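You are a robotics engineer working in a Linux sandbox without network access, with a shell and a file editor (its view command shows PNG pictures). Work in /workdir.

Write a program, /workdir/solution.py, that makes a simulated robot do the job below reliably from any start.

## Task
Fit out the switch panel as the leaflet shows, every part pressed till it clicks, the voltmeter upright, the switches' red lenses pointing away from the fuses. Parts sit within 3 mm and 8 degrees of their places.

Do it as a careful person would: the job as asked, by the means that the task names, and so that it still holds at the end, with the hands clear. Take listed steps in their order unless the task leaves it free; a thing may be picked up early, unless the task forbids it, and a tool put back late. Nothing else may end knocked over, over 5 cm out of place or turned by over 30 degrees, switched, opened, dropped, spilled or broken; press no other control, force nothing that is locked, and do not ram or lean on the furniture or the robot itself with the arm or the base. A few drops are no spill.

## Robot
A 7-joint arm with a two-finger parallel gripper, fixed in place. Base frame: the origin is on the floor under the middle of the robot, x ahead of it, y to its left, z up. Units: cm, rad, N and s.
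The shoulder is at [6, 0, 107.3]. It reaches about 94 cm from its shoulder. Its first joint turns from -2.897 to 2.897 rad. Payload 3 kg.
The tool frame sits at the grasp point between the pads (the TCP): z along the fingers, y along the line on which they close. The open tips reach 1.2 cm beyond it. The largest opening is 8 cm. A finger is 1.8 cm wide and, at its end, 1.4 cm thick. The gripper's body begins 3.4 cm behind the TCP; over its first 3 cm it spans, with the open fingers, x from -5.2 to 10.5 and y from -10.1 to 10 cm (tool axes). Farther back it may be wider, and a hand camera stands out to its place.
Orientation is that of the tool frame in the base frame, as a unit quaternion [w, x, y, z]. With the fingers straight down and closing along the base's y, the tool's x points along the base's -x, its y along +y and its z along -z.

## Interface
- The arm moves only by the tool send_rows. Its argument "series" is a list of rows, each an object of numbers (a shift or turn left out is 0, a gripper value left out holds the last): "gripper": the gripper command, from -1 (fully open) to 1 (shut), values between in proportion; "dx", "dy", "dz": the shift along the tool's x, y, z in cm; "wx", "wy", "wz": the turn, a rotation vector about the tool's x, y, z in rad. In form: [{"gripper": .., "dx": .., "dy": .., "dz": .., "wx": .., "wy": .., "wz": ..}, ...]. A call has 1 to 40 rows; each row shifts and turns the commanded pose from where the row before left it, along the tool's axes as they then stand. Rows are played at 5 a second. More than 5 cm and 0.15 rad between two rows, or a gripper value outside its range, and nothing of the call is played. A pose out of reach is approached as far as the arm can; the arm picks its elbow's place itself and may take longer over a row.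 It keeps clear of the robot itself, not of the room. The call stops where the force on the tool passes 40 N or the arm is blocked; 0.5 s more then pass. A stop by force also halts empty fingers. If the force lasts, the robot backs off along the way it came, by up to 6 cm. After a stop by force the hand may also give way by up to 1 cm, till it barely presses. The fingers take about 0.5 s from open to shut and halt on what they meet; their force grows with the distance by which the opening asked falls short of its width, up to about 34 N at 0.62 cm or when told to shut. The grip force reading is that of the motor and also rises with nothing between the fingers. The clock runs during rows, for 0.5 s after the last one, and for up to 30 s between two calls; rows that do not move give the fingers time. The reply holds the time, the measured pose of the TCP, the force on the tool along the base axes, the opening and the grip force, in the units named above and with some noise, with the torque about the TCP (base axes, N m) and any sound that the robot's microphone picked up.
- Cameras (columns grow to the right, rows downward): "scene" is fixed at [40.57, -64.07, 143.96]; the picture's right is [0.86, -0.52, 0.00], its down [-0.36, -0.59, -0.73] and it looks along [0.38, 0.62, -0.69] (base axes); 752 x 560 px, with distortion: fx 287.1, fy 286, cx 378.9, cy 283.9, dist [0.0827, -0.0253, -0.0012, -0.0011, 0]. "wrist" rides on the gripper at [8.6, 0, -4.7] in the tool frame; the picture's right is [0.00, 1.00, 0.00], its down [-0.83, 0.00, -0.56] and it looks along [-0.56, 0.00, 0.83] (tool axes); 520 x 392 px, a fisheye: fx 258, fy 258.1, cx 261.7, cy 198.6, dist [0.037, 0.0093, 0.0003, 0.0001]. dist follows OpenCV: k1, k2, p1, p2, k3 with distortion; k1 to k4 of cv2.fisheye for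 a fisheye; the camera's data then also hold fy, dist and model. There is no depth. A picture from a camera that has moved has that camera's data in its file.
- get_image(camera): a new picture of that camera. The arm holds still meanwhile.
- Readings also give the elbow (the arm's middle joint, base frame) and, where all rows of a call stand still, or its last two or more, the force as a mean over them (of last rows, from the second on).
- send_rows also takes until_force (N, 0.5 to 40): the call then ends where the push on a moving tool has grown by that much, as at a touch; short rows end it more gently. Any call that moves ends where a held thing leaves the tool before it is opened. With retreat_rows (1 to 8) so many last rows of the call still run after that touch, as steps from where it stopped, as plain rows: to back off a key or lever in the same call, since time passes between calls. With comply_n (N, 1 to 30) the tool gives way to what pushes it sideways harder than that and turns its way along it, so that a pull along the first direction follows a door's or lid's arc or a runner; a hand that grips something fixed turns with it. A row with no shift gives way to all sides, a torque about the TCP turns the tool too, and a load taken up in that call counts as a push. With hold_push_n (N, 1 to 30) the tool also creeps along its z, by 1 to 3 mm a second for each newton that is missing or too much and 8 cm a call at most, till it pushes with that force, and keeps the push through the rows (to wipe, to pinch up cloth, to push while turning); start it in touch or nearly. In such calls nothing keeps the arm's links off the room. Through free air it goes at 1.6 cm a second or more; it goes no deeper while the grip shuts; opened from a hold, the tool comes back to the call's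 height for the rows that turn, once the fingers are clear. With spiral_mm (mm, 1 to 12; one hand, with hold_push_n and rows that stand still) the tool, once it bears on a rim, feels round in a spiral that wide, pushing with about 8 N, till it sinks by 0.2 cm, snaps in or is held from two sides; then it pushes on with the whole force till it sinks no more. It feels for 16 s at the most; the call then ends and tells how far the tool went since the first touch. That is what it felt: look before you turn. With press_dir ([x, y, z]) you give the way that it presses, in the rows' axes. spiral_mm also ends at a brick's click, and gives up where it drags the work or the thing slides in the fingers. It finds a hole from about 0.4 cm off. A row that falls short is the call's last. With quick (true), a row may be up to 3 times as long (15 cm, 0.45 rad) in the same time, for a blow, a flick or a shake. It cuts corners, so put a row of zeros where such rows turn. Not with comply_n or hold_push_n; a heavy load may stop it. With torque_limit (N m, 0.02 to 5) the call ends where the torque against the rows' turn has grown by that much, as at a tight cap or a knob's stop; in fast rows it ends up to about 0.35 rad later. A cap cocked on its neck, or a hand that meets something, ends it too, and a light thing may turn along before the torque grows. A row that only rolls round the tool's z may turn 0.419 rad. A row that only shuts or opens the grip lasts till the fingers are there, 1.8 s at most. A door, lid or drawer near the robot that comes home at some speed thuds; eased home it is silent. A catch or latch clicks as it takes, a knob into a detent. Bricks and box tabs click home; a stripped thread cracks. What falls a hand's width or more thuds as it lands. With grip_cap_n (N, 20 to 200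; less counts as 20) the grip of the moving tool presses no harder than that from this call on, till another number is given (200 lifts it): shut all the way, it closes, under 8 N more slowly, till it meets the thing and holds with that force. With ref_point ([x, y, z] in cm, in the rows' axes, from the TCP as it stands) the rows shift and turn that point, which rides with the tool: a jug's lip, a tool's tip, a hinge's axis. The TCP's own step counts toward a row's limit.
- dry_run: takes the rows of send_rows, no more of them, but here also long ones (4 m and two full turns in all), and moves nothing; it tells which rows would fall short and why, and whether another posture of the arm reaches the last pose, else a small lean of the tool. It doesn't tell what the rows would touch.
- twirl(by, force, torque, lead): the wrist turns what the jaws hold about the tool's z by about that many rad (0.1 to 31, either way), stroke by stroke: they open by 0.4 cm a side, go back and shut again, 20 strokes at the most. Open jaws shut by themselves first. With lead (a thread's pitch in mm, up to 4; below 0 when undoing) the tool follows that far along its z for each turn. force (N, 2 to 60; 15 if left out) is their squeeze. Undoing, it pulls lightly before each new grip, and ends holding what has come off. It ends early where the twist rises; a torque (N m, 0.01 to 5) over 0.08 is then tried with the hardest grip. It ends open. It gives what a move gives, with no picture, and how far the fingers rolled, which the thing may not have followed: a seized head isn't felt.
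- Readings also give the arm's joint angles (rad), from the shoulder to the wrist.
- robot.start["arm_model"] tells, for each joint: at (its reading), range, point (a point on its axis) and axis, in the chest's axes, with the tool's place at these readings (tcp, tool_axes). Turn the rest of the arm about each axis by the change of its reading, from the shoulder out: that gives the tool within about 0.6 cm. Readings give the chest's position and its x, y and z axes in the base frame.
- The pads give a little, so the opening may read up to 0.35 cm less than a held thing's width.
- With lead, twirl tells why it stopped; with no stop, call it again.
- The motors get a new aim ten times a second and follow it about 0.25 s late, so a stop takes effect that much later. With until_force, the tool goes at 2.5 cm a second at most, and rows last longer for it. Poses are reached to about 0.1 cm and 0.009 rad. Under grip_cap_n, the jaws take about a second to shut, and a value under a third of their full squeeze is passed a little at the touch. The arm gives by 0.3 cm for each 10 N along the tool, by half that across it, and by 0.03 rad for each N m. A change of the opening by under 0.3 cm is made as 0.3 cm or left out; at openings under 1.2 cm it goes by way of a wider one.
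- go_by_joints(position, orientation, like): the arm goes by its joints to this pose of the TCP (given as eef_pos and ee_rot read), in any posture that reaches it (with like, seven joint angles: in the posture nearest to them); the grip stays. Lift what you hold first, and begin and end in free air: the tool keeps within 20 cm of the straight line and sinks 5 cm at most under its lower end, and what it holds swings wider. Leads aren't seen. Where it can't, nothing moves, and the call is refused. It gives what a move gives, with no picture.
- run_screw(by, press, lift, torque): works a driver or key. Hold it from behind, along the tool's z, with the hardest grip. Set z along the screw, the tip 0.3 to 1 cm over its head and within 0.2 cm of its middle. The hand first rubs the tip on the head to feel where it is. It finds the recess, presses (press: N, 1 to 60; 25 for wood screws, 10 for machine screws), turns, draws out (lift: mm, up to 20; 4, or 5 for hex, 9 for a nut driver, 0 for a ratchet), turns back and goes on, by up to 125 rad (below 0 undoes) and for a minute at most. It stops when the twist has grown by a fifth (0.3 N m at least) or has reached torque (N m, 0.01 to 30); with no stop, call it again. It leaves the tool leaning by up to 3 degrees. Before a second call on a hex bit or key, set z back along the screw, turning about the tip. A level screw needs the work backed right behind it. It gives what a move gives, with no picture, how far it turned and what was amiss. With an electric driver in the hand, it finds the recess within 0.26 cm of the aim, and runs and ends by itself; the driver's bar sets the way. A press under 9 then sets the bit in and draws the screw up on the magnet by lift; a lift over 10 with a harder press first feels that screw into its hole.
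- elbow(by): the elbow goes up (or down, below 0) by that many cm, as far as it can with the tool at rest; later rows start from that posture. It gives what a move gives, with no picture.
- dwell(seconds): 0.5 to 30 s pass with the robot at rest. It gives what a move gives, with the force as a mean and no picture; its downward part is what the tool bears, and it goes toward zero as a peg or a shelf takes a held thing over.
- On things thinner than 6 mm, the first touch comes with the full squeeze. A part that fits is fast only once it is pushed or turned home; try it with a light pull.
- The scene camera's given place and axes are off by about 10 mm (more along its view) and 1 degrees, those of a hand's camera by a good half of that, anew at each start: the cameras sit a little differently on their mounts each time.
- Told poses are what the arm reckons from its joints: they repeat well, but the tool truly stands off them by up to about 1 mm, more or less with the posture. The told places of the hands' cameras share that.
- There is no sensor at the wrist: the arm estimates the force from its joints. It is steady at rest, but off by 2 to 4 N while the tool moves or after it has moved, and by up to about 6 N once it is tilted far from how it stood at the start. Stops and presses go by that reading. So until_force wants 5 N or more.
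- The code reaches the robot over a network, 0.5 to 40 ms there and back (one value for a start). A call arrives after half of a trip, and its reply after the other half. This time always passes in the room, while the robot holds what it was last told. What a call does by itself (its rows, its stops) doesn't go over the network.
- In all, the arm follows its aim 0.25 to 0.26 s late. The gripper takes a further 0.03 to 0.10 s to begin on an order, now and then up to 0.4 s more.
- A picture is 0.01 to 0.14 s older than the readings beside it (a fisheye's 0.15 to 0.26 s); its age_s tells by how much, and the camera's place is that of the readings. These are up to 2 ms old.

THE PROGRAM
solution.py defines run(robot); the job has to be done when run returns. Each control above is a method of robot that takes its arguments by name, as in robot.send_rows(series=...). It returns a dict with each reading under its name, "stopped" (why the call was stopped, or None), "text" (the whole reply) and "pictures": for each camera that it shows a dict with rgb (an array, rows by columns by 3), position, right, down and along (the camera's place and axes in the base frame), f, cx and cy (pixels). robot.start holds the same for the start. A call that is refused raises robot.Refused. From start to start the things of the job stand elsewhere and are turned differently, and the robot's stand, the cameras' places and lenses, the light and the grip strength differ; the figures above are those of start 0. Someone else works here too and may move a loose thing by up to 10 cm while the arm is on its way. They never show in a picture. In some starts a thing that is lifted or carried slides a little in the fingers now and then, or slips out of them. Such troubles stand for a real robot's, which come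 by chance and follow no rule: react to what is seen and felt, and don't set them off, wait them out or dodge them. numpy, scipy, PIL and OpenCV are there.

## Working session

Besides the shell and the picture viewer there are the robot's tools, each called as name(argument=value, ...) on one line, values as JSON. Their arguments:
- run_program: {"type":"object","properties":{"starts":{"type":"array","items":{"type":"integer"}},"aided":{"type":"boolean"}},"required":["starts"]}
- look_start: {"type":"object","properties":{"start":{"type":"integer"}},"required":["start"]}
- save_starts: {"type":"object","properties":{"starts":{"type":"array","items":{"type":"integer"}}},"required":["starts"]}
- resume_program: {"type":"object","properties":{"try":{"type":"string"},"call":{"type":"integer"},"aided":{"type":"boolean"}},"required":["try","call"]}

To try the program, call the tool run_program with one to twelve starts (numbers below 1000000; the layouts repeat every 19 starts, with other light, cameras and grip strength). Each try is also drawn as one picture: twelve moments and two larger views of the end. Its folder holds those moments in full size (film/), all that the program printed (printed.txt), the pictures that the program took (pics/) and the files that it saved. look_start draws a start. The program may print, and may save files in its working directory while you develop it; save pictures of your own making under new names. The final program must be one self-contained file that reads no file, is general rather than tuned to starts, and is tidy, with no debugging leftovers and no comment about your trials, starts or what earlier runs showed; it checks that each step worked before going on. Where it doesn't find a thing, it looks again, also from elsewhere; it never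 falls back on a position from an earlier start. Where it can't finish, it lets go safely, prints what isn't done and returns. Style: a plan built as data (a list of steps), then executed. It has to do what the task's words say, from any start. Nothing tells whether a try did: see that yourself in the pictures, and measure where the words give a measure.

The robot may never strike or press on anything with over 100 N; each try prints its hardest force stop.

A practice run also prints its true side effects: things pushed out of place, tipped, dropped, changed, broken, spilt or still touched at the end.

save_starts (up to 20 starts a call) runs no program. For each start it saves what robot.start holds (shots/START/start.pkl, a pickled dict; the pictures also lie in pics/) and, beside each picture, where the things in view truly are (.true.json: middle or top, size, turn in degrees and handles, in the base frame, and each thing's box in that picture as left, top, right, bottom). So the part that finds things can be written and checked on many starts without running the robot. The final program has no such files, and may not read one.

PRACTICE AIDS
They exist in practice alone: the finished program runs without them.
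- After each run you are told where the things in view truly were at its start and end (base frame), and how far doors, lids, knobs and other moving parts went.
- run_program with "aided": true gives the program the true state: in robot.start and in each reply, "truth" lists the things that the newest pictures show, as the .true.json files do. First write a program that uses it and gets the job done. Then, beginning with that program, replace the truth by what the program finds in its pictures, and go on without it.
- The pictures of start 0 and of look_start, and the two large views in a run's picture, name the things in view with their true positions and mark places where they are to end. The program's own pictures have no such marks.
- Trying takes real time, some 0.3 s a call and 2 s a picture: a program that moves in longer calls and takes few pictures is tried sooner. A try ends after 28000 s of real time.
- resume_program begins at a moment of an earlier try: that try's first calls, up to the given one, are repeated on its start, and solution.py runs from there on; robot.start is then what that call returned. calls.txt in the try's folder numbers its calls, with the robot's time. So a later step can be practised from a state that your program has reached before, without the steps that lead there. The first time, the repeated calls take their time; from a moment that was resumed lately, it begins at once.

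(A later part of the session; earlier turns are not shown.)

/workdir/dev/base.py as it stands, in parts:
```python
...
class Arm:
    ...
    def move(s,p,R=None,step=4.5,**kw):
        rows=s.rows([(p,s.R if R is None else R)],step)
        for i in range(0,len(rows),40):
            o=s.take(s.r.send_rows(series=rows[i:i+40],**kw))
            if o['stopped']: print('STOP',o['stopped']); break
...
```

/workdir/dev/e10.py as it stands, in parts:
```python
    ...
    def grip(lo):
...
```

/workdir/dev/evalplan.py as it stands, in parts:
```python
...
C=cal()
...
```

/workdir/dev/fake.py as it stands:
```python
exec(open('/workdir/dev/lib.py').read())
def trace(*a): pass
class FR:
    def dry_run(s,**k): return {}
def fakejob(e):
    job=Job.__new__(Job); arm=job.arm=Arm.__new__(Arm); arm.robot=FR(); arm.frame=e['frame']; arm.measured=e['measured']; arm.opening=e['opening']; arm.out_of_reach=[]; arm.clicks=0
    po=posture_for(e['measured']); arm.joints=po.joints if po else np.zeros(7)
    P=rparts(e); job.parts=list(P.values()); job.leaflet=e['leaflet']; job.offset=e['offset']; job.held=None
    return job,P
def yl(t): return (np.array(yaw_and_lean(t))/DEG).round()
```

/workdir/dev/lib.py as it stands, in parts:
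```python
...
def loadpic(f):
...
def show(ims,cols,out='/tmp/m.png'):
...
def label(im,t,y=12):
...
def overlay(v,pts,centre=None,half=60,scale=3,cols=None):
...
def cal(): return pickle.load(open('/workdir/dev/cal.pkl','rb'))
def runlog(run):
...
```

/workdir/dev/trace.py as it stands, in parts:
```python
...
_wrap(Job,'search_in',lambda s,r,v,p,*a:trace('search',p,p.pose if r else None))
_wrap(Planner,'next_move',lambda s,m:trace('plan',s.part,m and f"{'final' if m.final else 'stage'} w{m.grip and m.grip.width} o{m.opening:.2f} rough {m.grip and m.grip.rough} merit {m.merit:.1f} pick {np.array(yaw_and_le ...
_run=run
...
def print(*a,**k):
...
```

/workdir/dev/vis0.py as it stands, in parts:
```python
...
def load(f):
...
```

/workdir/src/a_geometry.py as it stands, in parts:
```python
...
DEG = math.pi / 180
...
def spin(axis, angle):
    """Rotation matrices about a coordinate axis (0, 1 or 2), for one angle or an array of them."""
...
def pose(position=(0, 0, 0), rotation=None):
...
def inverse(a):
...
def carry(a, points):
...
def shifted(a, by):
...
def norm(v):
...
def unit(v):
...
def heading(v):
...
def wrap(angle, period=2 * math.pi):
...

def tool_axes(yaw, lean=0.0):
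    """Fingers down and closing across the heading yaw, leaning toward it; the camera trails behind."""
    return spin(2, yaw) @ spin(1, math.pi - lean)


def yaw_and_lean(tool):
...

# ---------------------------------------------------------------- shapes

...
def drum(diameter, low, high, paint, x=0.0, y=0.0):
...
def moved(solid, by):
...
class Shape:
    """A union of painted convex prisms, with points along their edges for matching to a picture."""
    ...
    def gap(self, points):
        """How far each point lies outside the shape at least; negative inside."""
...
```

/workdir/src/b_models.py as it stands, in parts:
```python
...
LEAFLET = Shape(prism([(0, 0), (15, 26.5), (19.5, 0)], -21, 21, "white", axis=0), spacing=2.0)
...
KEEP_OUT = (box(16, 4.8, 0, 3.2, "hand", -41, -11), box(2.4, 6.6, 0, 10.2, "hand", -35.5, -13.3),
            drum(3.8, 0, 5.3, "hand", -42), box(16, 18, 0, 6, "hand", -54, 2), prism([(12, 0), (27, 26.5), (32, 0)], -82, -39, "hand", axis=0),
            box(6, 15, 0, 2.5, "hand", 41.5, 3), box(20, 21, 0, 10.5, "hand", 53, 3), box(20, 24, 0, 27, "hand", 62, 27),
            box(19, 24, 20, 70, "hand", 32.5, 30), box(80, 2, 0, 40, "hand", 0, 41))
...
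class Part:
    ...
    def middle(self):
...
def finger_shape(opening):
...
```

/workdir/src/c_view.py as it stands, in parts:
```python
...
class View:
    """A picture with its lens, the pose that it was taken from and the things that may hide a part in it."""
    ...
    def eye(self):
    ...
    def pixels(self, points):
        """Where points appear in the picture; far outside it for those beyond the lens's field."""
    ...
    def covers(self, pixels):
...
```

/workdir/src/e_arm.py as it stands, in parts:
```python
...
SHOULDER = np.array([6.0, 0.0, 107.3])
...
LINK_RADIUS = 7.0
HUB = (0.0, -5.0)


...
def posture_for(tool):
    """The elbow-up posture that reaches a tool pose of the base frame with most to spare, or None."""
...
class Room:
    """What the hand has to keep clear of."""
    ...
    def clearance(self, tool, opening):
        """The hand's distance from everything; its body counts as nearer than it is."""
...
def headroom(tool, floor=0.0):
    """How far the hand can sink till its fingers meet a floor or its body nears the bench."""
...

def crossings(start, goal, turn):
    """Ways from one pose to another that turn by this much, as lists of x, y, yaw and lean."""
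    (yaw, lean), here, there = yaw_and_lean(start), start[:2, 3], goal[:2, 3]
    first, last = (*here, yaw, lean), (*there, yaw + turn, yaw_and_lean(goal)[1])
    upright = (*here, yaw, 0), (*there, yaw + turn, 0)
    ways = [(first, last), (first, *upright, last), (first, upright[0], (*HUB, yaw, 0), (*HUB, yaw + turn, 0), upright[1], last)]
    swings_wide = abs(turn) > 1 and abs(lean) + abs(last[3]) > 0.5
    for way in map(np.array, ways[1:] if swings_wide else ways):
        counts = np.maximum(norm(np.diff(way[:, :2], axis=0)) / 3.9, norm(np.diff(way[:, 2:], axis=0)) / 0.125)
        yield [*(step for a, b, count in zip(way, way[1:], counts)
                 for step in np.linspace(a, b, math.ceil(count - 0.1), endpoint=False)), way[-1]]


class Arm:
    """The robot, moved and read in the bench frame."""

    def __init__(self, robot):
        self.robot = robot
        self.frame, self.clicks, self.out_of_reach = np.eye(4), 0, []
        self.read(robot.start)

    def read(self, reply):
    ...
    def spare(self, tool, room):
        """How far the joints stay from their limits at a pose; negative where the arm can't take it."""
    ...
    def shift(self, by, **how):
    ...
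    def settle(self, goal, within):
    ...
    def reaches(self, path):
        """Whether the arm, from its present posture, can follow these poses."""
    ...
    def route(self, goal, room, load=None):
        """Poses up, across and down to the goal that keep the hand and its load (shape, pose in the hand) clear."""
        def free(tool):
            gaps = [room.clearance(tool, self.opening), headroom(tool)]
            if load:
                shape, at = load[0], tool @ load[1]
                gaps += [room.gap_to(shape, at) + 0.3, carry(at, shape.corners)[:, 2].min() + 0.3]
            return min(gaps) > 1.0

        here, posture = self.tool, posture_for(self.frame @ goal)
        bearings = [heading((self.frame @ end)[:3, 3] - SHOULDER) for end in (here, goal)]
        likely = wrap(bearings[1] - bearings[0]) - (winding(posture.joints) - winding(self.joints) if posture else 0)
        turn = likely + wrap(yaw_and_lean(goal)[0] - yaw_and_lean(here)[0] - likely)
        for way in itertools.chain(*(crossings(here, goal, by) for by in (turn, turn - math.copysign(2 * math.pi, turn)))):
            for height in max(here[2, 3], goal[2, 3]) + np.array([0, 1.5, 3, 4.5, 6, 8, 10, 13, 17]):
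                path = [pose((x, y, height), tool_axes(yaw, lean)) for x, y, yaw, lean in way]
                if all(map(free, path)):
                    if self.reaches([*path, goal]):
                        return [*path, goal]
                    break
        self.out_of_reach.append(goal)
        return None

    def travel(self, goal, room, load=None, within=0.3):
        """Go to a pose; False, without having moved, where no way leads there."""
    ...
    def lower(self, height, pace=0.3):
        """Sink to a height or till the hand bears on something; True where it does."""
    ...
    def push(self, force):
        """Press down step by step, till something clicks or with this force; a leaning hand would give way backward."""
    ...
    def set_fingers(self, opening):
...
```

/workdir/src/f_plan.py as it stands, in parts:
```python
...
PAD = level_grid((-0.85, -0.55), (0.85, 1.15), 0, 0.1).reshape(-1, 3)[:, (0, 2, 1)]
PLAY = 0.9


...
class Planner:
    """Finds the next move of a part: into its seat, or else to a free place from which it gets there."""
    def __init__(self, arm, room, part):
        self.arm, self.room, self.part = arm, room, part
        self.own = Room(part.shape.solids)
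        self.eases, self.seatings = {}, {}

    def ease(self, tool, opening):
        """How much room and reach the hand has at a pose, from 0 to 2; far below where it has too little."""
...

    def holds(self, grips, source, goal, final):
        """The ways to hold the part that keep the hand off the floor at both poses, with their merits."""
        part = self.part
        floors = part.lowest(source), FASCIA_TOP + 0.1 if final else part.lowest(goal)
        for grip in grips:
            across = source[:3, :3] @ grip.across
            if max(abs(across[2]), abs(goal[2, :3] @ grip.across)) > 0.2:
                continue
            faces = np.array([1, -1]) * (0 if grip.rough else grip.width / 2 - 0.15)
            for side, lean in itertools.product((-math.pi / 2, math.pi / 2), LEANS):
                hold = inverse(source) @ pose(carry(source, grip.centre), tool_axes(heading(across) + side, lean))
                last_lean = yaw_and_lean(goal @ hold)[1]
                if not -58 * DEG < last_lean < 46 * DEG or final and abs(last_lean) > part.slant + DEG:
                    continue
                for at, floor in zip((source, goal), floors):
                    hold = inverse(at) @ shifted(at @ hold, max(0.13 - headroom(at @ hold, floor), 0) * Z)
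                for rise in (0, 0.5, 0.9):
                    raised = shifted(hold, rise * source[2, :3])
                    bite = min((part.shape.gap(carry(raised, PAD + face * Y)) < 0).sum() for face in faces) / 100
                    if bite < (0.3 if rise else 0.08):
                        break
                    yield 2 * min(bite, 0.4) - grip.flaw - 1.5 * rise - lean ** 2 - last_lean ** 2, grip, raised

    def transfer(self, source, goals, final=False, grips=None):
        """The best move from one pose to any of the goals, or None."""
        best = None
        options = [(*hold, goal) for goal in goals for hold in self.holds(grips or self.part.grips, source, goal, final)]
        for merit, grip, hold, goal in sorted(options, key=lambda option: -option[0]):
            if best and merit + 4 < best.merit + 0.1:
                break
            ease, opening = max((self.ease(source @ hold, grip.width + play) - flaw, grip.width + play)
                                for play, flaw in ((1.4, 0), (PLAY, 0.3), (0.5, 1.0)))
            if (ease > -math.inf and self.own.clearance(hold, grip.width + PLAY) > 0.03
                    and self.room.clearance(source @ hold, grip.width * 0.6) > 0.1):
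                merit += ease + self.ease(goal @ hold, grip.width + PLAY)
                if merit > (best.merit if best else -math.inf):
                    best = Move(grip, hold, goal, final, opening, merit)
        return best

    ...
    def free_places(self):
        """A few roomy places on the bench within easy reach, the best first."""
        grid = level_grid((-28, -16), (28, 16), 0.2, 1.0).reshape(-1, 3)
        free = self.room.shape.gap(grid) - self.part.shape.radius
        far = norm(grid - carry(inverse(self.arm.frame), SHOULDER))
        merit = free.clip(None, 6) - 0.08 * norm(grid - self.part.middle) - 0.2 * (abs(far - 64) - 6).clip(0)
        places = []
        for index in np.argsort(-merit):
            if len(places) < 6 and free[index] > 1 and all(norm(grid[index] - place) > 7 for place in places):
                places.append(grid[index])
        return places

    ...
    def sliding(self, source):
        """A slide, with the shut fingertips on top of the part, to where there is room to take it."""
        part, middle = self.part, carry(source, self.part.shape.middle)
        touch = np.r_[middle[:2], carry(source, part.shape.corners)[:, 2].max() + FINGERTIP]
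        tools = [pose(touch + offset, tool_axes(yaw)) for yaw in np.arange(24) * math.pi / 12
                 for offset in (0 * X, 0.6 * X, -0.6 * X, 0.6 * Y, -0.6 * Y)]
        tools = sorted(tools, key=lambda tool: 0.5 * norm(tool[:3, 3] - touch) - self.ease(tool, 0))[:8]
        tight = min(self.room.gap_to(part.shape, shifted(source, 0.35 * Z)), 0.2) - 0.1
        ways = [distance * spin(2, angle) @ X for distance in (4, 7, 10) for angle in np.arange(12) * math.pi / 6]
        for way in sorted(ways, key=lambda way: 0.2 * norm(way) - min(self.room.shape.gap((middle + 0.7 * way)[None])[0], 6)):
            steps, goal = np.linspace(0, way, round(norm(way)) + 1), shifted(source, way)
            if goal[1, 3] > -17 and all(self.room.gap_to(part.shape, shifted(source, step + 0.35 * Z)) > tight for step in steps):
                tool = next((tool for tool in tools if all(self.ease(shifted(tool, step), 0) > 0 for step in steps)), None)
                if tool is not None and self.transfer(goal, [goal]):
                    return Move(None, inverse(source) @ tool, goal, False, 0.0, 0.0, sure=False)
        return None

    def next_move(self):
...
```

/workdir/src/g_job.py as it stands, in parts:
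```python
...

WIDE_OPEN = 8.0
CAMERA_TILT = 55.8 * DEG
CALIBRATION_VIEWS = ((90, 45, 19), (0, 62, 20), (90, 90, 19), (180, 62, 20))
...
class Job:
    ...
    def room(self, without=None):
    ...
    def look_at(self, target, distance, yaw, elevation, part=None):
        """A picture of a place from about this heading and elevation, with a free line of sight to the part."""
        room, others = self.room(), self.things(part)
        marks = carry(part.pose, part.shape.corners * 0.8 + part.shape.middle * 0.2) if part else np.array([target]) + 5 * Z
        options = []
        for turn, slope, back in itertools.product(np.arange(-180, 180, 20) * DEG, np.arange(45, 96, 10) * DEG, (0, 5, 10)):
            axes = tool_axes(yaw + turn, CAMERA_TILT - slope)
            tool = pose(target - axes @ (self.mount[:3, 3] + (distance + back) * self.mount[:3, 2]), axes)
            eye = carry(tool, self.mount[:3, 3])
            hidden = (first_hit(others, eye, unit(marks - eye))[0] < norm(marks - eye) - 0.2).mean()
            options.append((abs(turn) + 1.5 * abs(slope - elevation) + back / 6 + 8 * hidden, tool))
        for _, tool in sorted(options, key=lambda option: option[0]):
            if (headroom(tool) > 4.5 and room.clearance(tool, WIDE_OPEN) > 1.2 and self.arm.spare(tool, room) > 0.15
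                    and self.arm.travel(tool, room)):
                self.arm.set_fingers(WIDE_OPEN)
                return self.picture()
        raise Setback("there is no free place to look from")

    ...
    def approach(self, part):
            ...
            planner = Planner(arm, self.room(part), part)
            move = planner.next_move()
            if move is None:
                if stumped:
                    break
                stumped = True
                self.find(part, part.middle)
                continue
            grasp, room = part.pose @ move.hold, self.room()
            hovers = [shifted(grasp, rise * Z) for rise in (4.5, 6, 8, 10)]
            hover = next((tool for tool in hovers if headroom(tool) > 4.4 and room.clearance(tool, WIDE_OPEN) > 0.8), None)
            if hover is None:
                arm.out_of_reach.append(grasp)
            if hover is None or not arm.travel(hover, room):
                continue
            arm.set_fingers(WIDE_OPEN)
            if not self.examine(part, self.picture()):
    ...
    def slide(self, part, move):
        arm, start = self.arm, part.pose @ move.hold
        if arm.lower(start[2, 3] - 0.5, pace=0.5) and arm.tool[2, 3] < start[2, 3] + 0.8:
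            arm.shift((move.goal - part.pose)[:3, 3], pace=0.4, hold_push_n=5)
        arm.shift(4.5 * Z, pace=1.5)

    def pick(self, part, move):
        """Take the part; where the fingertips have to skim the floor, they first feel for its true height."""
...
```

```bash
cd /workdir; export OMP_NUM_THREADS=1 OPENBLAS_NUM_THREADS=1; grep 'white' runs/033_start16/trace.txt | head -8 | cut -c1-200; cat > /tmp/a.py <<'E'
exec(open('/workdir/dev/fake.py').read())
L=runlog('033_start16'); e=dict(L[-1]); job,P=fakejob(e); arm=job.arm; part=P['white switch']; room=job.room(part)
print(part.pose)
leaf=Room([moved(LEAFLET.solids[0],job.leaflet)]); pipe=Room([KEEP_OUT[8]])
print('rows yaw; cols lean',list(range(-50,50,10)),' leaf/pipe/spare')
for yaw in range(-180,180,15):
    out=''
    for lean in range(-50,50,10):
        t=pose(part.middle,tool_axes(yaw*DEG,lean*DEG)); t=shifted(t,max(0.13-headroom(t),0)*Z)
        po=posture_for(arm.frame@t)
        out+='      .       ' if po is None else '%4.1f/%4.1f/%3.0f%s'%(min(leaf.clearance(t,6),9),min(pipe.clearance(t,6),9),100*po.spare,' ' if arm.spare(t,room)>0 else 'x')
    if '/' in out: print('%4d'%yaw,out)
E
python /tmp/a.py
```

```text
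# search white switch 
> approach white switch
# plan white switch stage w4.180608444501097 o5.58 rough True merit -2.2 pick [-45. -55.] place [-45. -55.] at [25.72 16.03  1.03] hold [1.77 0.07 1.9 ]
# plan white switch None
> find white switch
# search white switch 
# plan white switch None
! Setback: there is no way to take the white switch.
[[ 0.073 -0.518 -0.852 16.981]
 [ 0.044  0.855 -0.516 27.392]
 [ 0.996  0.     0.085  1.033]
 [ 0.     0.     0.     1.   ]]
rows yaw; cols lean [-50, -40, -30, -20, -10, 0, 10, 20, 30, 40]  leaf/pipe/spare
-150 -5.2/ 5.5/ 18 -4.8/ 4.4/ 13       .             .             .             .             .             .             .             .       
-135 -5.9/ 5.2/ 39 -6.0/ 4.4/ 38 -4.9/ 4.6/ 28       .             .             .             .             .             .             .       
-120 -5.2/ 5.1/ 38 -5.6/ 4.1/ 44 -5.3/ 4.6/ 40 -5.2/ 4.7/ 17       .             .             .             .             .             .       
-105 -3.9/ 4.9/ 35 -4.3/ 4.4/ 44 -4.2/ 4.3/ 45 -4.1/ 3.6/ 25       .             .             .             .             .             .       
 -90 -3.2/ 3.7/ 31x-3.3/ 2.7/ 36 -3.4/ 2.2/ 37 -3.5/ 2.2/ 25       .             .             .             .             .             .       
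 -75 -2.3/ 2.3/-22x-2.5/ 1.1/-17x-2.8/-0.2/ -6x-3.1/-0.2/ -1x      .             .             .             .             .             .       
 -60 -0.7/ 1.3/  0 -1.1/-1.3/ -8x      .             .             .             .             .             .             .             .       
 -45  1.3/-0.0/ 18  0.8/-3.3/ 15  0.3/-5.3/  0x      .             .             .             .             .             .             .       
  30       .             .             .             .             .             .             .             .             .       -4.7/ 7.3/ 15 
  45       .             .             .             .             .             .             .             .       -4.9/ 5.1/ 27 -5.8/ 6.1/ 39 
  60       .             .             .             .             .             .             .       -5.2/ 4.7/ 16 -5.3/ 5.0/ 41 -5.6/ 5.2/ 47 
  75       .             .             .             .             .             .             .       -4.1/ 3.6/ 24 -4.2/ 4.3/ 45 -4.3/ 4.3/ 47 
  90       .             .             .             .             .             .             .       -3.5/ 2.2/ 26 -3.4/ 2.2/ 45 -3.3/ 2.6/ 47 
 105       .             .             .             .             .             .             .       -3.1/-0.2/ 20 -2.8/-0.2/ 42 -2.5/ 0.6/ 47 
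 120       .             .             .             .             .             .             .             .       -1.5/-3.0/ 30 -1.1/-1.9/ 42 
 135       .             .             .             .             .             .             .             .        0.3/-5.3/  1x 0.8/-3.8/ 22 
```

```bash
cd /workdir; export OMP_NUM_THREADS=1 OPENBLAS_NUM_THREADS=1; cat > dev/sub.py <<'E'
def sub(f,a,b):
    f='/workdir/src/'+f if '/' not in f else f
    s=open(f).read(); assert s.count(a)==1,(f,a,s.count(a)); open(f,'w').write(s.replace(a,b))
def cut(f,a,b,new):
    """replace from a (inclusive) to b (exclusive)"""
    f='/workdir/src/'+f if '/' not in f else f
    s=open(f).read(); assert s.count(a)==1,(f,a,s.count(a)); i=s.index(a); j=s.index(b,i+1) if b else len(s); open(f,'w').write(s[:i]+new+s[j:])
E
python - <<'E'
exec(open('/workdir/dev/sub.py').read())
cut('a_geometry.py','def tool_axes(','# ---------------------------------------------------------------- shapes','''def tool_axes(yaw, lean=0.0, roll=0.0):
    """Fingers down and closing across the heading yaw, leaning toward it; the camera trails behind."""
    return spin(2, yaw) @ spin(0, roll) @ spin(1, math.pi - lean)


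def attitude(tool):
    """The yaw, lean and roll of a tool pose."""
    yaw, roll = heading(tool[:3, 1]) - math.pi / 2, math.asin(tool[2, 1])
    ahead, _, up = tool[:3, 2] @ spin(2, yaw) @ spin(0, roll)
    return yaw, math.atan2(ahead, -up), roll


''')
cut('e_arm.py','def crossings(','class Arm:','''def between(*marks):
    """Tool poses in small steps along marks of x, y, z, yaw, lean and roll."""
    marks = np.array(marks)
    counts = np.maximum(norm(np.diff(marks[:, :3], axis=0)) / 3.9, norm(np.diff(marks[:, 3:], axis=0)) / 0.125)
    steps = (np.linspace(a, b, math.ceil(count - 0.1), endpoint=False) for a, b, count in zip(marks, marks[1:], counts))
    return [pose(step[:3], tool_axes(*step[3:])) for step in itertools.chain(*steps, marks[-1:])]


def crossings(start, goal, turn, free):
    """Paths from over one pose to over another that turn by this much and are free all along: direct ones first."""
    def lowest_free(way):
        return next((path for path in (between(*way(rise * np.eye(6)[2])) for rise in RISES) if all(map(free, path))), None)

    first, last = (np.r_[end[:3, 3], attitude(end)] for end in (start, goal))
    last[3] = first[3] + turn
    level = [np.r_[end[:2], max(first[2], last[2]), end[3:]] for end in (first, last)]
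    upright = [end * (1, 1, 1, 1, 0, 0) for end in level]
    if abs(turn) < 1 or norm(first[4:]) + norm(last[4:]) < 0.5:
        yield lowest_free(lambda rise: level + rise)
    yield lowest_free(lambda rise: [level[0], *upright, level[1]] + rise)
    hubs = [np.r_[HUB, end[3], 0, 0] for end in (first, last)]
    out, back = (lowest_free(lambda rise: (end + rise, hub)) for end, hub in zip((first, last), hubs))
    yield out and back and out + between(*hubs)[1:-1] + back[::-1]


''')
sub('e_arm.py','HUB = (0.0, -5.0)\n','HUB = (0.0, -5.0, 15.0)\nRISES = (0, 1.5, 3, 4.5, 6, 8, 10, 13, 17)\n')
cut('e_arm.py','        turn = likely + wrap(','        self.out_of_reach.append(goal)','''        turn = likely + wrap(attitude(goal)[0] - attitude(here)[0] - likely)
        for by in (turn, turn - math.copysign(2 * math.pi, turn)):
            for path in crossings(here, goal, by, free):
                if path and self.reaches([*path, goal]):
                    return [*path, goal]
''')
import re
for f in ('f_plan.py','g_job.py'):
    s=open('src/'+f).read().replace('yaw_and_lean','attitude'); open('src/'+f,'w').write(s)
f='f_plan.py'
sub(f,'''    def holds(self, grips''','''    def hover(self, tool):
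        """A pose over this one from which the camera sees the part between the open fingers, or None."""
        key = tool.round(2).tobytes()
        if key not in self.hovers:
            tools = (shifted(tool, rise * Z) for rise in (4.5, 6, 8, 10))
            self.hovers[key] = next((above for above in tools if headroom(above) > 4.4 and self.arm.spare(above, self.room) > 0.05
                                     and self.room.clearance(above, WIDE_OPEN) > 1.1), None)
        return self.hovers[key]

    def holds(self, grips''')
sub(f,"self.eases, self.seatings = {}, {}","self.eases, self.hovers, self.seatings = {}, {}, {}")
sub(f,"if merit > (best.merit if best else -math.inf):","if merit > (best.merit if best else -math.inf) and self.hover(source @ hold) is not None:")
sub(f,"PLAY = 0.9\n","PLAY, WIDE_OPEN = 0.9, 8.0\n")
sub(f,'''        merit = free.clip(None, 6) - 0.08''','''        airy = np.minimum(self.room.shape.gap(grid + 12 * Z), self.room.shape.gap(grid + 25 * Z))
        merit = free.clip(None, 6) + 0.4 * airy.clip(None, 12) - 0.08''')
cut(f,'''        touch = np.r_[middle[:2]''','''        tight = min(''','''        touch, tools = np.r_[middle[:2], carry(source, part.shape.corners)[:, 2].max()], []
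        sideways = unit(np.cross(middle - carry(inverse(self.arm.frame), SHOULDER), Z))
        for tilt, yaw in itertools.product(np.array([0, 18, 26, 34]) * DEG, np.arange(24) * math.pi / 12):
            axes = Rotation.from_rotvec(tilt * sideways).as_matrix() @ tool_axes(yaw)
            tips = finger_shape(0).corners @ axes.T
            tip = np.r_[tips[tips[:, 2] < tips[:, 2].min() + 0.2, :2].mean(0), tips[:, 2].min()]
            for offset in (0 * X, 0.6 * X, -0.6 * X, 0.6 * Y, -0.6 * Y):
                tool = pose(touch + offset - tip, axes)
                if headroom(tool) > min(touch[2], 1) - 0.01:
                    tools.append((self.ease(tool, 0) - 0.5 * norm(offset) - tilt, tool))
        tools = [tool for merit, tool in sorted(tools, key=lambda option: -option[0]) if merit > -math.inf]
        tools = list(itertools.islice((tool for tool in tools if self.hover(tool) is not None), 8))
''')
f='g_job.py'
sub(f,"WIDE_OPEN = 8.0\n","")
cut(f,'''            grasp, room = part.pose @ move.hold''','''            arm.set_fingers(WIDE_OPEN)
            if not self.examine''','''            grasp = part.pose @ move.hold
            hover = planner.hover(grasp)
            if not arm.travel(hover, self.room()):
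                arm.out_of_reach.append(grasp)
                continue
''')
cut(f,'''        if arm.lower(start[2, 3] - 0.5, pace=0.5)''','''        arm.shift(4.5 * Z, pace=1.5)

    def pick''','''        arm.settle(shifted(start, 1.5 * Z), 0.2)
        if arm.lower(start[2, 3] - 0.5) and arm.tool[2, 3] < start[2, 3] + 0.6:
            arm.push(6)
            arm.shift((move.goal - part.pose)[:3, 3], pace=0.5)
''')
sub('/workdir/dev/trace.py',"pick {np.array(yaw_and_lean(s.part.pose@m.hold))/DEG} place {np.array(yaw_and_lean(m.goal@m.hold))/DEG}","pick {(np.array(attitude(s.part.pose@m.hold))/DEG).round()} place {(np.array(attitude(m.goal@m.hold))/DEG).round()}")
sub('/workdir/dev/fake.py','yaw_and_lean','attitude')
E
cat > /tmp/a.py <<'E'
exec(open('/workdir/dev/fake.py').read())
for run in ('033_start13','033_start16'):
  L=runlog(run); e=dict(L[-1]); e['measured']=L[20]['measured']; e['opening']=5.78; job,P=fakejob(e); arm=job.arm; room=job.room(); part=P['white switch']
  arm.measured=arm.frame@shifted(arm.tool,(0,0,1.2))
  for k in range(3):
    t0=time.time(); pl=Planner(arm,job.room(part),part); move=pl.next_move(); t1=time.time()
    if not move: print('none'); break
    grasp=part.pose@move.hold; hover=pl.hover(grasp)
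    r=arm.route(hover,room)
    print(run,yl(grasp),move.grip and (move.grip.width,move.grip.rough),move.goal[:3,3],hover[:3,3],'plan %.1f'%(t1-t0),'route',r and len(r),'%.1f'%(time.time()-t1))
    arm.out_of_reach.append(grasp)
E
python /tmp/a.py; python dev/evalplan.py
```

```text
033_start13 [-268.   20.   -0.] (3.7, False) [-25.003   3.      1.033] [20.422 13.977  6.065] plan 6.2 route 38 1.2
033_start13 [-178.  -40.    0.] (4.34, False) [-20.997   3.      1.033] [21.219 14.011  6.128] plan 6.9 route 26 0.4
033_start13 [-178.  -30.    0.] (4.34, False) [-20.997   3.      1.033] [21.219 14.011  6.619] plan 7.0 route 26 0.2
033_start16 [-197.    6.  -34.] None [16.981 20.392  1.033] [16.133 26.804  8.829] plan 20.3 route None 0.4
none
0 cha:3.8 vol:4.0 whi:4.8>3.0>4.0 gre:4.3>3.4>4.0 yel:3.4>4.0 blu:4.2>2.3 red:4.5>1.3 ora:3.1>2.3 dus:4.1 fus:4.2 [21s]
1 cha:4.0 vol:4.0 whi:4.8>3.5>4.0 gre:4.7>3.5>4.0 yel:3.9>3.7>4.0 blu:4.3>2.3 red:1.4 ora:2.3 dus:4.3 fus:3.5 [28s]
2 cha:3.6 vol:4.4>4.0 whi:3.7>4.0 gre:3.8>3.7>4.0 yel:3.6>4.0 blu:4.3>2.3 red:3.5R>1.5 ora:3.2R>2.3 dus:4.3 fus:4.2 [29s]
3 cha:4.2>4.0 vol:3.4 whi:4.6>3.6>4.0 gre:3.9>3.0>4.0 yel:3.3>4.0 blu:2.1R>2.3 red:4.8>2.3 ora:4.6>1.8 dus:4.3 fus:2.1R>4.2 [80s]
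4 cha:4.0 vol:4.0 whi:3.1>3.5>4.0 gre:3.6>4.0 yel:4.8>3.7>4.0 blu:4.6>2.1 red:4.6>2.3 ora:2.3 dus:4.3 fus:4.2 [45s]
5 cha:4.0 vol:4.0 whi:4.7>3.0>4.0 gre:3.7>4.0 yel:3.5>4.0 blu:1.4 red:3.6>2.3 ora:2.3 dus:4.3 fus:4.1 [28s]
6 cha:4.0 vol:4.0 whi:2.7>4.0 gre:3.3>4.0 yel:1.6R>2.5>4.0 blu:4.8>2.3 red:4.3>2.3 ora:3.9R>2.3 dus:4.3 fus:4.2 [28s]
7 cha:4.0 vol:4.0 whi:4.0>1.9>4.0 gre:2.9>4.0 yel:3.7>4.0 blu:0.0S>3.7>1.8 red:3.9>1.8 ora:3.9R>1.3 dus:4.3 fus:4.3>4.2 [43s]
8 cha:4.0 vol:2.5>4.0 whi:2.9>4.0 gre:4.6>1.6>4.0 yel:3.9>3.7>4.0 blu:4.6>2.1 red:2.9R>4.6>2.3 ora:2.9R>2.3 dus:4.3 fus:4.2 [38s]
9 cha:4.6>4.0 vol:4.0 whi:4.7>2.6>4.0 gre:3.4>4.0 yel:3.8>3.6>4.0 blu:4.1R>1.3 red:3.6>2.3 ora:4.4>2.0 dus:4.3 fus:4.2 [20s]
10 cha:4.0 vol:4.0 whi:3.7>4.0 gre:3.7>4.0 yel:3.6>3.7>4.0 blu:2.3 red:3.9>2.3 ora:2.6R>2.3 dus:4.0 fus:4.2 [9s]
11 cha:3.5 vol:4.0 whi:2.5>1.2>4.0 gre:4.4>2.9>4.0 yel:4.8>3.1>4.0 blu:1.2 red:4.1R>1.5 ora:3.8>2.0 dus:4.3 fus:4.2 [11s]
12 cha:4.0 vol:4.0 whi:3.9>3.7>4.0 gre:3.5>2.9>4.0 yel:4.8>3.7>4.0 blu:4.7>2.3 red:4.0R>2.3 ora:4.8>1.7 dus:4.1 fus:4.3>4.2 [11s]
13 cha:4.0 vol:4.0 whi:3.3>2.5>4.0 gre:2.1R>2.7>4.0 yel:3.7>4.0 blu:1.2R>4.8>1.8 red:2.1 ora:4.8>1.2 dus:3.8 fus:4.2 [13s]
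14 cha:4.0 vol:4.0 whi:3.1>4.0 gre:4.8>3.7>4.0 yel:3.7>4.0 blu:3.3R>2.3 red:4.6>2.3 ora:4.8>2.3 dus:4.3 fus:2.2 [5s]
15 cha:4.0 vol:4.0 whi:2.9>4.0 gre:2.2>4.0 yel:3.0>4.0 blu:3.9R>1.3 red:3.3R>2.3 ora:4.8>2.3 dus:4.3 fus:2.6>4.2 [5s]
16 cha:4.0 vol:3.8 whi:NONE[15.2 26.4  1.2] gre:4.7>3.0>4.0 yel:3.3>4.0 blu:4.2>2.3 red:4.3>2.3 ora:4.6>2.1 dus:4.3 fus:4.1>4.2 [19s]
17 cha:3.8 vol:3.2 whi:2.9>4.0 gre:4.8>3.7>4.0 yel:4.8>3.7>4.0 blu:3.7R>2.3 red:1.9 ora:4.1R>2.3 dus:4.3 fus:4.2 [8s]
18 cha:4.0 vol:4.0 whi:1.3>4.0 gre:3.7>4.0 yel:3.1>4.0 blu:2.3 red:4.0>1.6 ora:3.6R>2.3 dus:4.3 fus:2.8 [4s]
```

```bash
cd /workdir; export OMP_NUM_THREADS=1 OPENBLAS_NUM_THREADS=1; cat > /tmp/a.py <<'E'
exec(open('/workdir/dev/fake.py').read())
C=cal(); ims=[]
box8=Shape(KEEP_OUT[8],spacing=1.5)
for s in (16,13,0,5,9,3):
    f=sorted(glob.glob(f'/workdir/shots/{s}/pics/*scene.png'))[0]
    v=View(loadpic(f)); v.pose=inverse(C[s][0])@v.told
    pts=box8.points[box8.points[:,2]<50]
    ims.append(label(overlay(v,pts,v.pixels(np.array([[28,28,20.]]))[0],half=85,scale=2.4)[::-1,::-1],str(s)))
show(ims,3)
L=runlog('033_start16'); e=dict(L[-1]); job,P=fakejob(e); arm=job.arm; part=P['white switch']; room=job.room(part)
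leaf=Room([moved(LEAFLET.solids[0],job.leaflet)]); pipe=Room([KEEP_OUT[8]])
sideways = unit(np.cross(part.middle - carry(inverse(arm.frame), SHOULDER), Z))
for yaw in range(-180,180,15):
    out=''
    for tilt in (10,18,26,34,42):
      for dz in (0,4.5):
        axes = Rotation.from_rotvec(tilt*DEG * sideways).as_matrix() @ tool_axes(yaw*DEG)
        tips = finger_shape(0).corners @ axes.T
        tip = np.r_[tips[tips[:, 2] < tips[:, 2].min() + 0.2, :2].mean(0), tips[:, 2].min()]
        t=pose(np.r_[part.middle[:2],2.4+dz]-tip,axes)
        po=posture_for(arm.frame@t)
        out+='      .       ' if po is None else '%4.1f/%4.1f/%3.0f%s'%(min(leaf.clearance(t,0),9),min(pipe.clearance(t,0),9),100*po.spare,' ' if arm.spare(t,room)>0 and headroom(t)>0.5 else 'x')
    if '/' in out: print('%4d'%yaw,out)
E
python /tmp/a.py
```

```text
-180       .             .        1.0/ 2.7/  3  1.0/ 0.6/ 20  1.0/ 2.9/ 40  1.0/ 0.5/ 49  1.0/ 3.2/ 51  0.9/ 0.8/ 62  1.0/ 3.5/ 51x 0.9/ 1.0/ 60 
-165       .             .             .        0.8/ 0.2/ 16  0.4/ 2.4/ 38  0.7/ 0.1/ 47  0.3/ 2.8/ 50  0.3/-0.0/ 61  0.4/ 3.0/ 50x 0.4/ 0.1/ 60 
-150       .             .             .       -0.9/ 0.1/ 16 -1.8/ 2.9/ 38 -1.4/-0.4/ 47 -1.9/ 2.6/ 50 -1.9/-0.4/ 61 -1.9/ 2.2/ 50x-1.9/-0.4/ 61 
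-135       .             .             .       -2.5/ 0.3/ 18 -3.7/ 3.3/ 39 -2.9/-0.1/ 48 -3.7/ 2.7/ 50 -3.5/-0.3/ 61 -3.7/ 3.0/ 50 -3.3/-0.2/ 60 
-120       .             .       -3.9/ 2.7/ 13 -3.9/ 0.5/ 26 -4.8/ 3.5/ 41 -4.2/ 1.3/ 49 -4.8/ 3.1/ 50 -4.3/ 1.3/ 61 -4.5/ 2.9/ 51 -4.3/ 1.4/ 60 
-105       .             .       -3.7/ 2.5/ 17 -3.6/ 1.0/ 29 -3.7/ 2.7/ 45 -3.5/ 1.0/ 53 -4.0/ 3.1/ 51 -3.9/ 1.4/ 62 -4.0/ 3.3/ 51 -3.9/ 1.8/ 59 
 -90       .             .       -3.8/ 2.7/ 17 -3.7/ 0.4/ 29 -3.8/ 2.9/ 41 -3.8/ 0.4/ 45 -3.8/ 3.2/ 48 -3.8/ 0.4/ 47 -3.4/ 3.2/ 49 -3.3/ 0.8/ 49 
 -75       .             .       -3.8/ 2.5/ 13 -3.6/-0.3/ 13 -2.9/ 1.9/ 17 -2.7/-0.8/ 18 -2.9/ 2.1/ 23 -2.7/-1.0/ 23 -2.9/ 2.6/ 31 -2.6/-0.9/ 30 
 -60       .             .             .             .             .       -2.1/-0.9/-10x-2.8/ 1.4/ -2x-2.1/-0.9/ -2x-2.8/ 1.4/  5 -2.1/-0.9/  5 
 -45       .             .             .             .             .             .             .             .       -2.6/ 1.9/  3 -2.6/-0.8/  2 
 -30       .             .             .       -3.2/ 0.0/  8 -4.0/ 2.3/ 14 -3.9/ 0.1/ 14 -4.0/ 1.9/ 20 -3.5/ 0.2/ 20 -4.0/ 1.9/ 28x-3.2/ 0.3/ 27 
 -15       .             .       -3.7/ 2.4/  3 -3.4/ 1.1/ 20 -3.7/ 2.0/ 37 -3.4/ 1.4/ 40 -3.7/ 2.0/ 46 -3.1/ 1.5/ 46 -3.7/ 2.1/ 49x-3.0/ 1.7/ 49 
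   0       .             .       -4.1/ 2.7/  4 -4.1/ 2.6/ 21 -4.1/ 2.9/ 41 -3.6/ 2.7/ 49 -4.1/ 3.2/ 51 -3.3/ 2.9/ 61 -4.1/ 3.5/ 51x-2.9/ 3.1/ 60 
  15       .             .             .       -2.8/ 1.8/ 16 -3.5/ 2.4/ 38 -2.7/ 2.0/ 47 -3.5/ 2.8/ 50 -2.5/ 2.4/ 61 -3.5/ 3.0/ 50x-2.2/ 2.6/ 61 
  30       .             .             .       -2.2/ 1.5/ 14 -2.9/ 2.9/ 38 -2.0/ 1.8/ 46 -2.7/ 3.1/ 50 -1.9/ 2.3/ 61 -2.7/ 3.4/ 50x-2.0/ 2.6/ 61 
  45       .             .             .       -2.5/ 1.3/ 16 -3.7/ 3.3/ 38 -2.9/ 1.4/ 47 -3.7/ 3.5/ 50 -3.5/ 1.9/ 61 -3.7/ 3.8/ 50 -3.3/ 2.3/ 60 
  60       .             .       -3.9/ 2.7/ 15 -3.9/ 1.2/ 27 -4.8/ 3.6/ 40 -4.2/ 1.7/ 48 -4.8/ 3.9/ 51 -4.3/ 2.1/ 61 -4.5/ 4.2/ 50 -4.3/ 2.2/ 60 
  75       .             .       -3.7/ 2.5/ 16 -3.6/ 1.0/ 28 -3.7/ 2.7/ 45 -3.5/ 1.0/ 53 -4.0/ 3.4/ 52 -3.9/ 1.4/ 63 -4.0/ 3.7/ 51 -3.9/ 1.8/ 59 
  90       .             .       -3.8/ 2.7/ 16 -3.7/ 0.4/ 28 -3.8/ 2.9/ 45 -3.8/ 0.4/ 53 -3.8/ 3.2/ 52 -3.8/ 0.4/ 62 -3.4/ 3.2/ 51 -3.3/ 0.8/ 58 
 105       .             .       -3.8/ 2.5/ 15 -3.6/-0.3/ 27 -2.9/ 1.9/ 40 -2.7/-0.8/ 49 -2.9/ 2.1/ 51 -2.7/-1.0/ 62 -2.9/ 2.6/ 51 -2.6/-0.9/ 60 
 120       .             .             .       -2.3/-0.6/ 17 -2.8/ 1.9/ 38 -2.1/-0.9/ 47 -2.8/ 1.4/ 50 -2.1/-0.9/ 61 -2.8/ 1.4/ 51 -2.1/-0.9/ 60 
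 135       .             .             .       -1.3/-0.5/ 15 -2.0/ 2.2/ 38 -1.2/-0.8/ 46 -2.0/ 2.0/ 50 -1.2/-0.8/ 61 -2.0/ 1.9/ 50 -1.3/-0.8/ 61 
 150       .             .             .        0.1/ 0.0/ 15 -0.6/ 2.3/ 38  0.0/ 0.1/ 46 -0.6/ 1.9/ 50  0.0/ 0.2/ 61 -0.6/ 1.9/ 50x-0.1/ 0.3/ 61 
 165       .             .        1.1/ 2.4/  4  1.1/ 0.9/ 21  1.0/ 2.0/ 41  1.1/ 1.0/ 49  1.1/ 2.0/ 51  1.1/ 1.3/ 62  1.1/ 2.1/ 51x 1.1/ 1.9/ 60 
```

View /tmp/m.png

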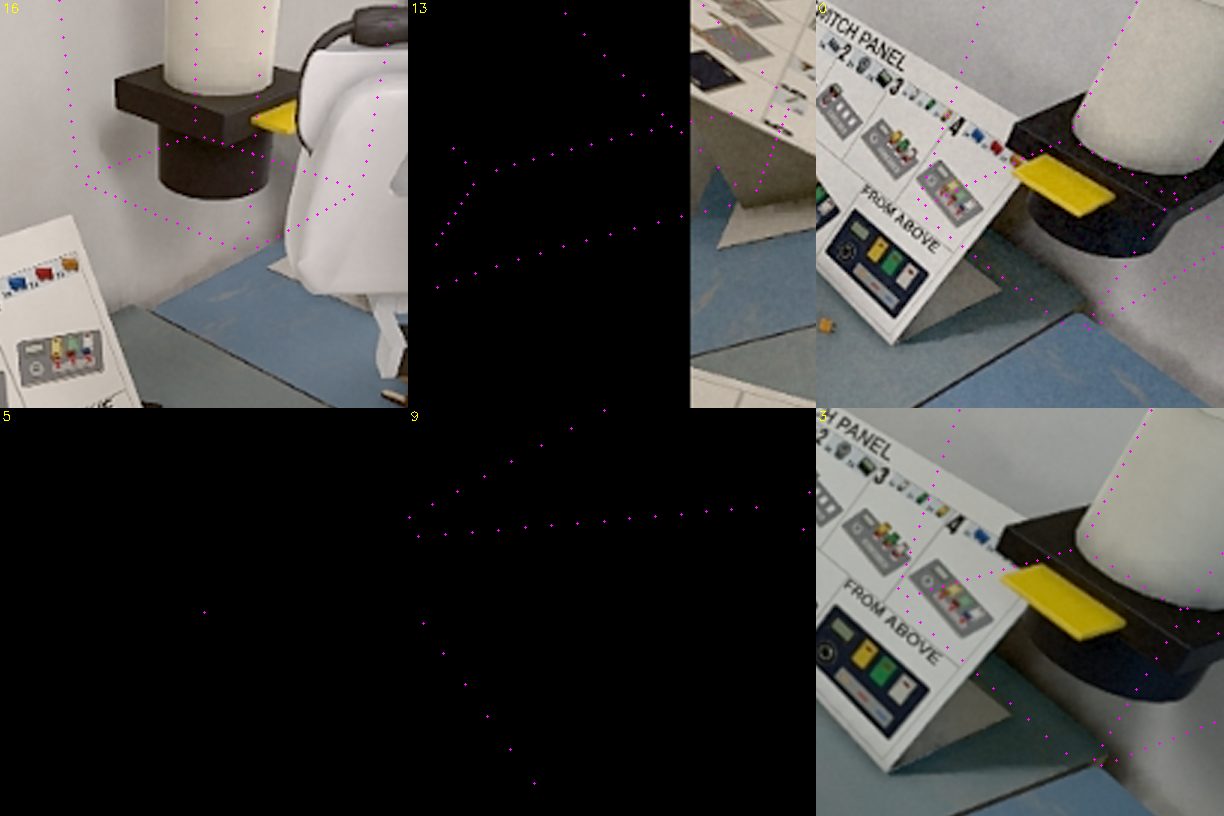

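```bash
cd /workdir; export OMP_NUM_THREADS=1 OPENBLAS_NUM_THREADS=1; cat > /tmp/a.py <<'E'
exec(open('/workdir/dev/fake.py').read())
C=cal(); import collections
D=collections.defaultdict(dict)
for s in range(19):
    for f in glob.glob(f'/workdir/shots/{s}/pics/*.true.json'):
        j=json.load(open(f)); j=j if isinstance(j,list) else j.get('things',j)
        for t in j:
            if any(k in t['name'] for k in ('spout','divider','birch','leaflet')): D[t['name']][s]=carry(inverse(C[s][0]),t.get('centre') or t.get('middle')).round(1)[:2]
for n,d in D.items(): print(n,{s:tuple(map(float,v)) for s,v in d.items()})
ims=[]
for s in range(19):
    f=sorted(glob.glob(f'/workdir/shots/{s}/pics/*scene.png'))[0]
    v=View(loadpic(f)); v.pose=inverse(C[s][0])@v.told
    c=v.pixels(np.array([[32,32,28.]]))[0]
    if v.covers(c): print(s,v.eye,c)
E
python /tmp/a.py
```

```text
swivel spout {0: (-35.6, -13.3), 3: (-35.5, -13.3), 4: (-35.6, -13.2), 5: (-35.4, -13.3), 7: (-35.5, -13.4), 10: (-35.6, -13.3), 11: (-35.5, -13.3), 12: (-35.4, -13.2), 13: (-35.5, -13.2), 14: (-35.5, -13.2), 15: (-35.6, -13.3), 17: (-35.5, -13.3)}
black divider {8: (45.5, 3.0)}
birch side panel {8: (51.1, 3.0)}
0 [ 55.973 -31.477  69.947] [561.505 256.089]
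1 [-36.851 -11.061  53.898] [189.311  86.572]
2 [-51.968 -31.29   69.944] [345.216 181.877]
3 [ 60.74  -31.592  70.079] [620.086 334.084]
6 [ -0.605 -11.595  69.556] [343.582 125.387]
7 [-52.366 -49.132  53.898] [454.977 107.654]
8 [-14.076 -22.536  69.096] [286.48   64.931]
11 [-62.039 -31.336  54.005] [361.73  122.006]
12 [-19.876  12.177  69.699] [234.269 182.536]
15 [ 41.097 -31.255  69.797] [626.743 255.508]
16 [-28.97  -22.309  53.97 ] [388.08 134.7 ]
18 [-37.29   -5.571  69.819] [211.782 196.51 ]
```

```bash
cd /workdir; export OMP_NUM_THREADS=1 OPENBLAS_NUM_THREADS=1; cat > /tmp/a.py <<'E'
exec(open('/workdir/dev/fake.py').read())
C=cal(); ims=[]; V={}
for s in (16,2,6,0,12,15):
    f=sorted(glob.glob(f'/workdir/shots/{s}/pics/*scene.png'))[0]
    v=View(loadpic(f)); v.pose=inverse(C[s][0])@v.told; V[s]=v
    c=np.round(v.pixels(np.array([[32,32,28.]]))[0]).astype(int)
    im=overlay(v,np.array([[32,32,28.]]),c,half=70,scale=3)[::-1,::-1].copy()
    for k in range(0,420,60): cv2.line(im,(k,0),(k,8),(255,0,0),1); cv2.line(im,(0,k),(8,k),(255,0,0),1)
    ims.append(label(im,str(s),24)); print(s,c)
show(ims,3)
E
python /tmp/a.py
```

```text
16 [388 135]
2 [345 182]
6 [344 125]
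0 [562 256]
12 [234 183]
15 [627 256]
```

View /tmp/m.png

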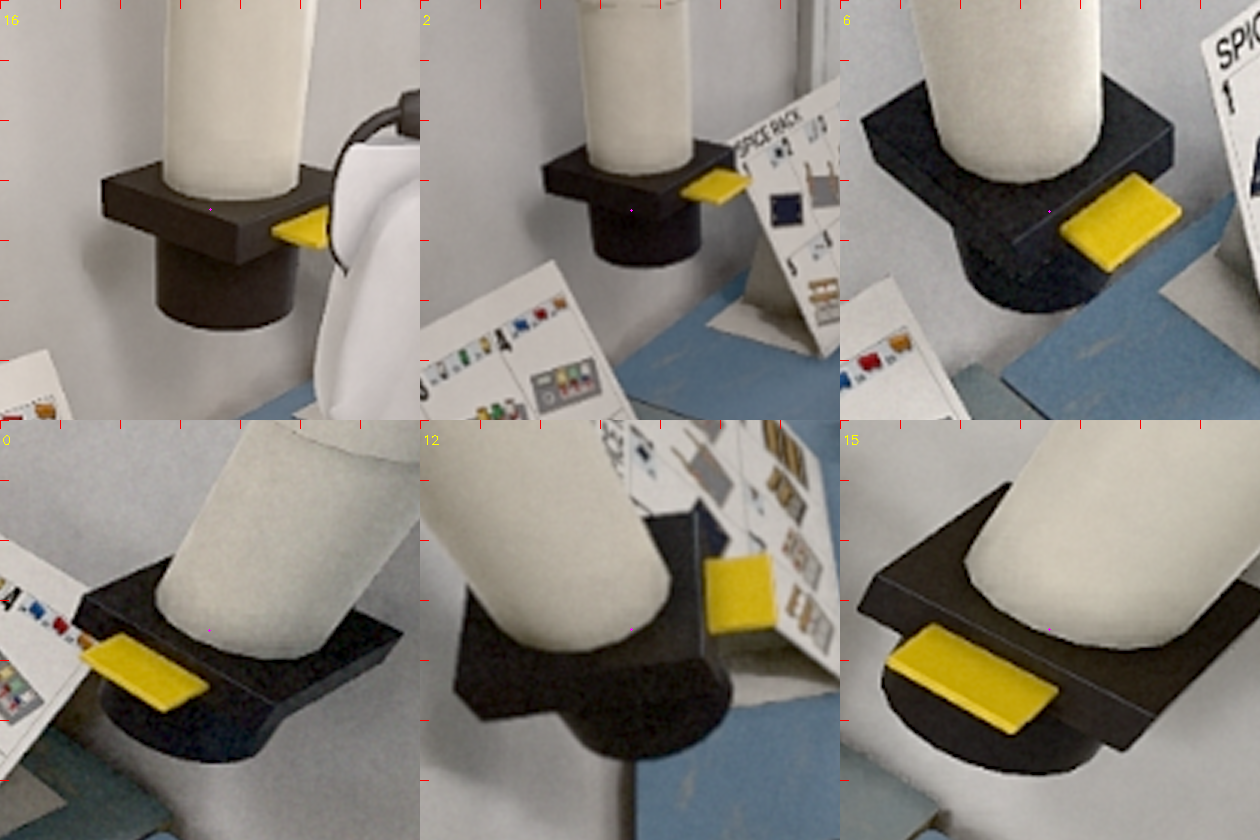

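```bash
cd /workdir; export OMP_NUM_THREADS=1 OPENBLAS_NUM_THREADS=1; cat > /tmp/a.py <<'E'
exec(open('/workdir/dev/fake.py').read())
C=cal(); ims=[]; V={}; c={}
for s in (16,2,6,0,12,15):
    f=sorted(glob.glob(f'/workdir/shots/{s}/pics/*scene.png'))[0]
    v=View(loadpic(f)); v.pose=inverse(C[s][0])@v.told
    # correct the view by the panel seen in it
    V[s]=v; c[s]=np.round(v.pixels(np.array([[32,32,28.]]))[0]).astype(int)
obs={'FL':{16:(237,226),2:(235,194),6:(173,245),12:(280,240),0:(80,177),15:(35,157)},'BL':{16:(102,179),2:(123,165),6:(23,120),12:(35,262)},'FR':{6:(332,125),12:(277,82),0:(277,283),15:(313,297)},'tab':{16:(322,249),2:(300,203),6:(270,270),12:(355,208),0:(80,237),15:(48,243)}}
for n,o in obs.items():
    r=least_squares(lambda p:np.concatenate([V[s].pixels(p[None])[0]-(c[s]+np.array(q)/3-70) for s,q in o.items()]),[30,30,30.]); print(n,r.x,r.fun.round())
o={16:(225,329),2:(227,267),6:(195,312),12:(240,340),0:(210,343),15:(220,356)}
for z in (17,19,20,21,22,23):
    ring=drum(11.5,z,z+1,'hand',34,33)[0]
    print(z,[round((V[s].pixels(ring)[:,1].max()-c[s][1]+70)*3-q[1]) for s,q in o.items()])
E
python /tmp/a.py
```

```text
FL [25.06  25.454 31.064] [-8. -6. -4.  7.  6. 10.  5. -2.  2. -6.  6. -1.]
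BL [25.784 40.563 31.542] [-8. -8. -6.  5.  9.  7. -1. -4.]
FR [39.365 25.974 31.062] [ 3. 12.  1.  3. -1. -7.  8. -3.]
tab [29.115 20.833 29.632] [-8. -6. -5.  8.  5.  9.  5. -3.  1. -5.  6.  1.]
17 [31, 52, 54, 16, 31, 57]
19 [8, 35, 35, -1, 14, 37]
20 [-3, 27, 26, -9, 5, 27]
21 [-15, 18, 16, -18, -4, 16]
22 [-27, 10, 6, -28, -13, 6]
23 [-39, 1, -5, -37, -22, -6]
```

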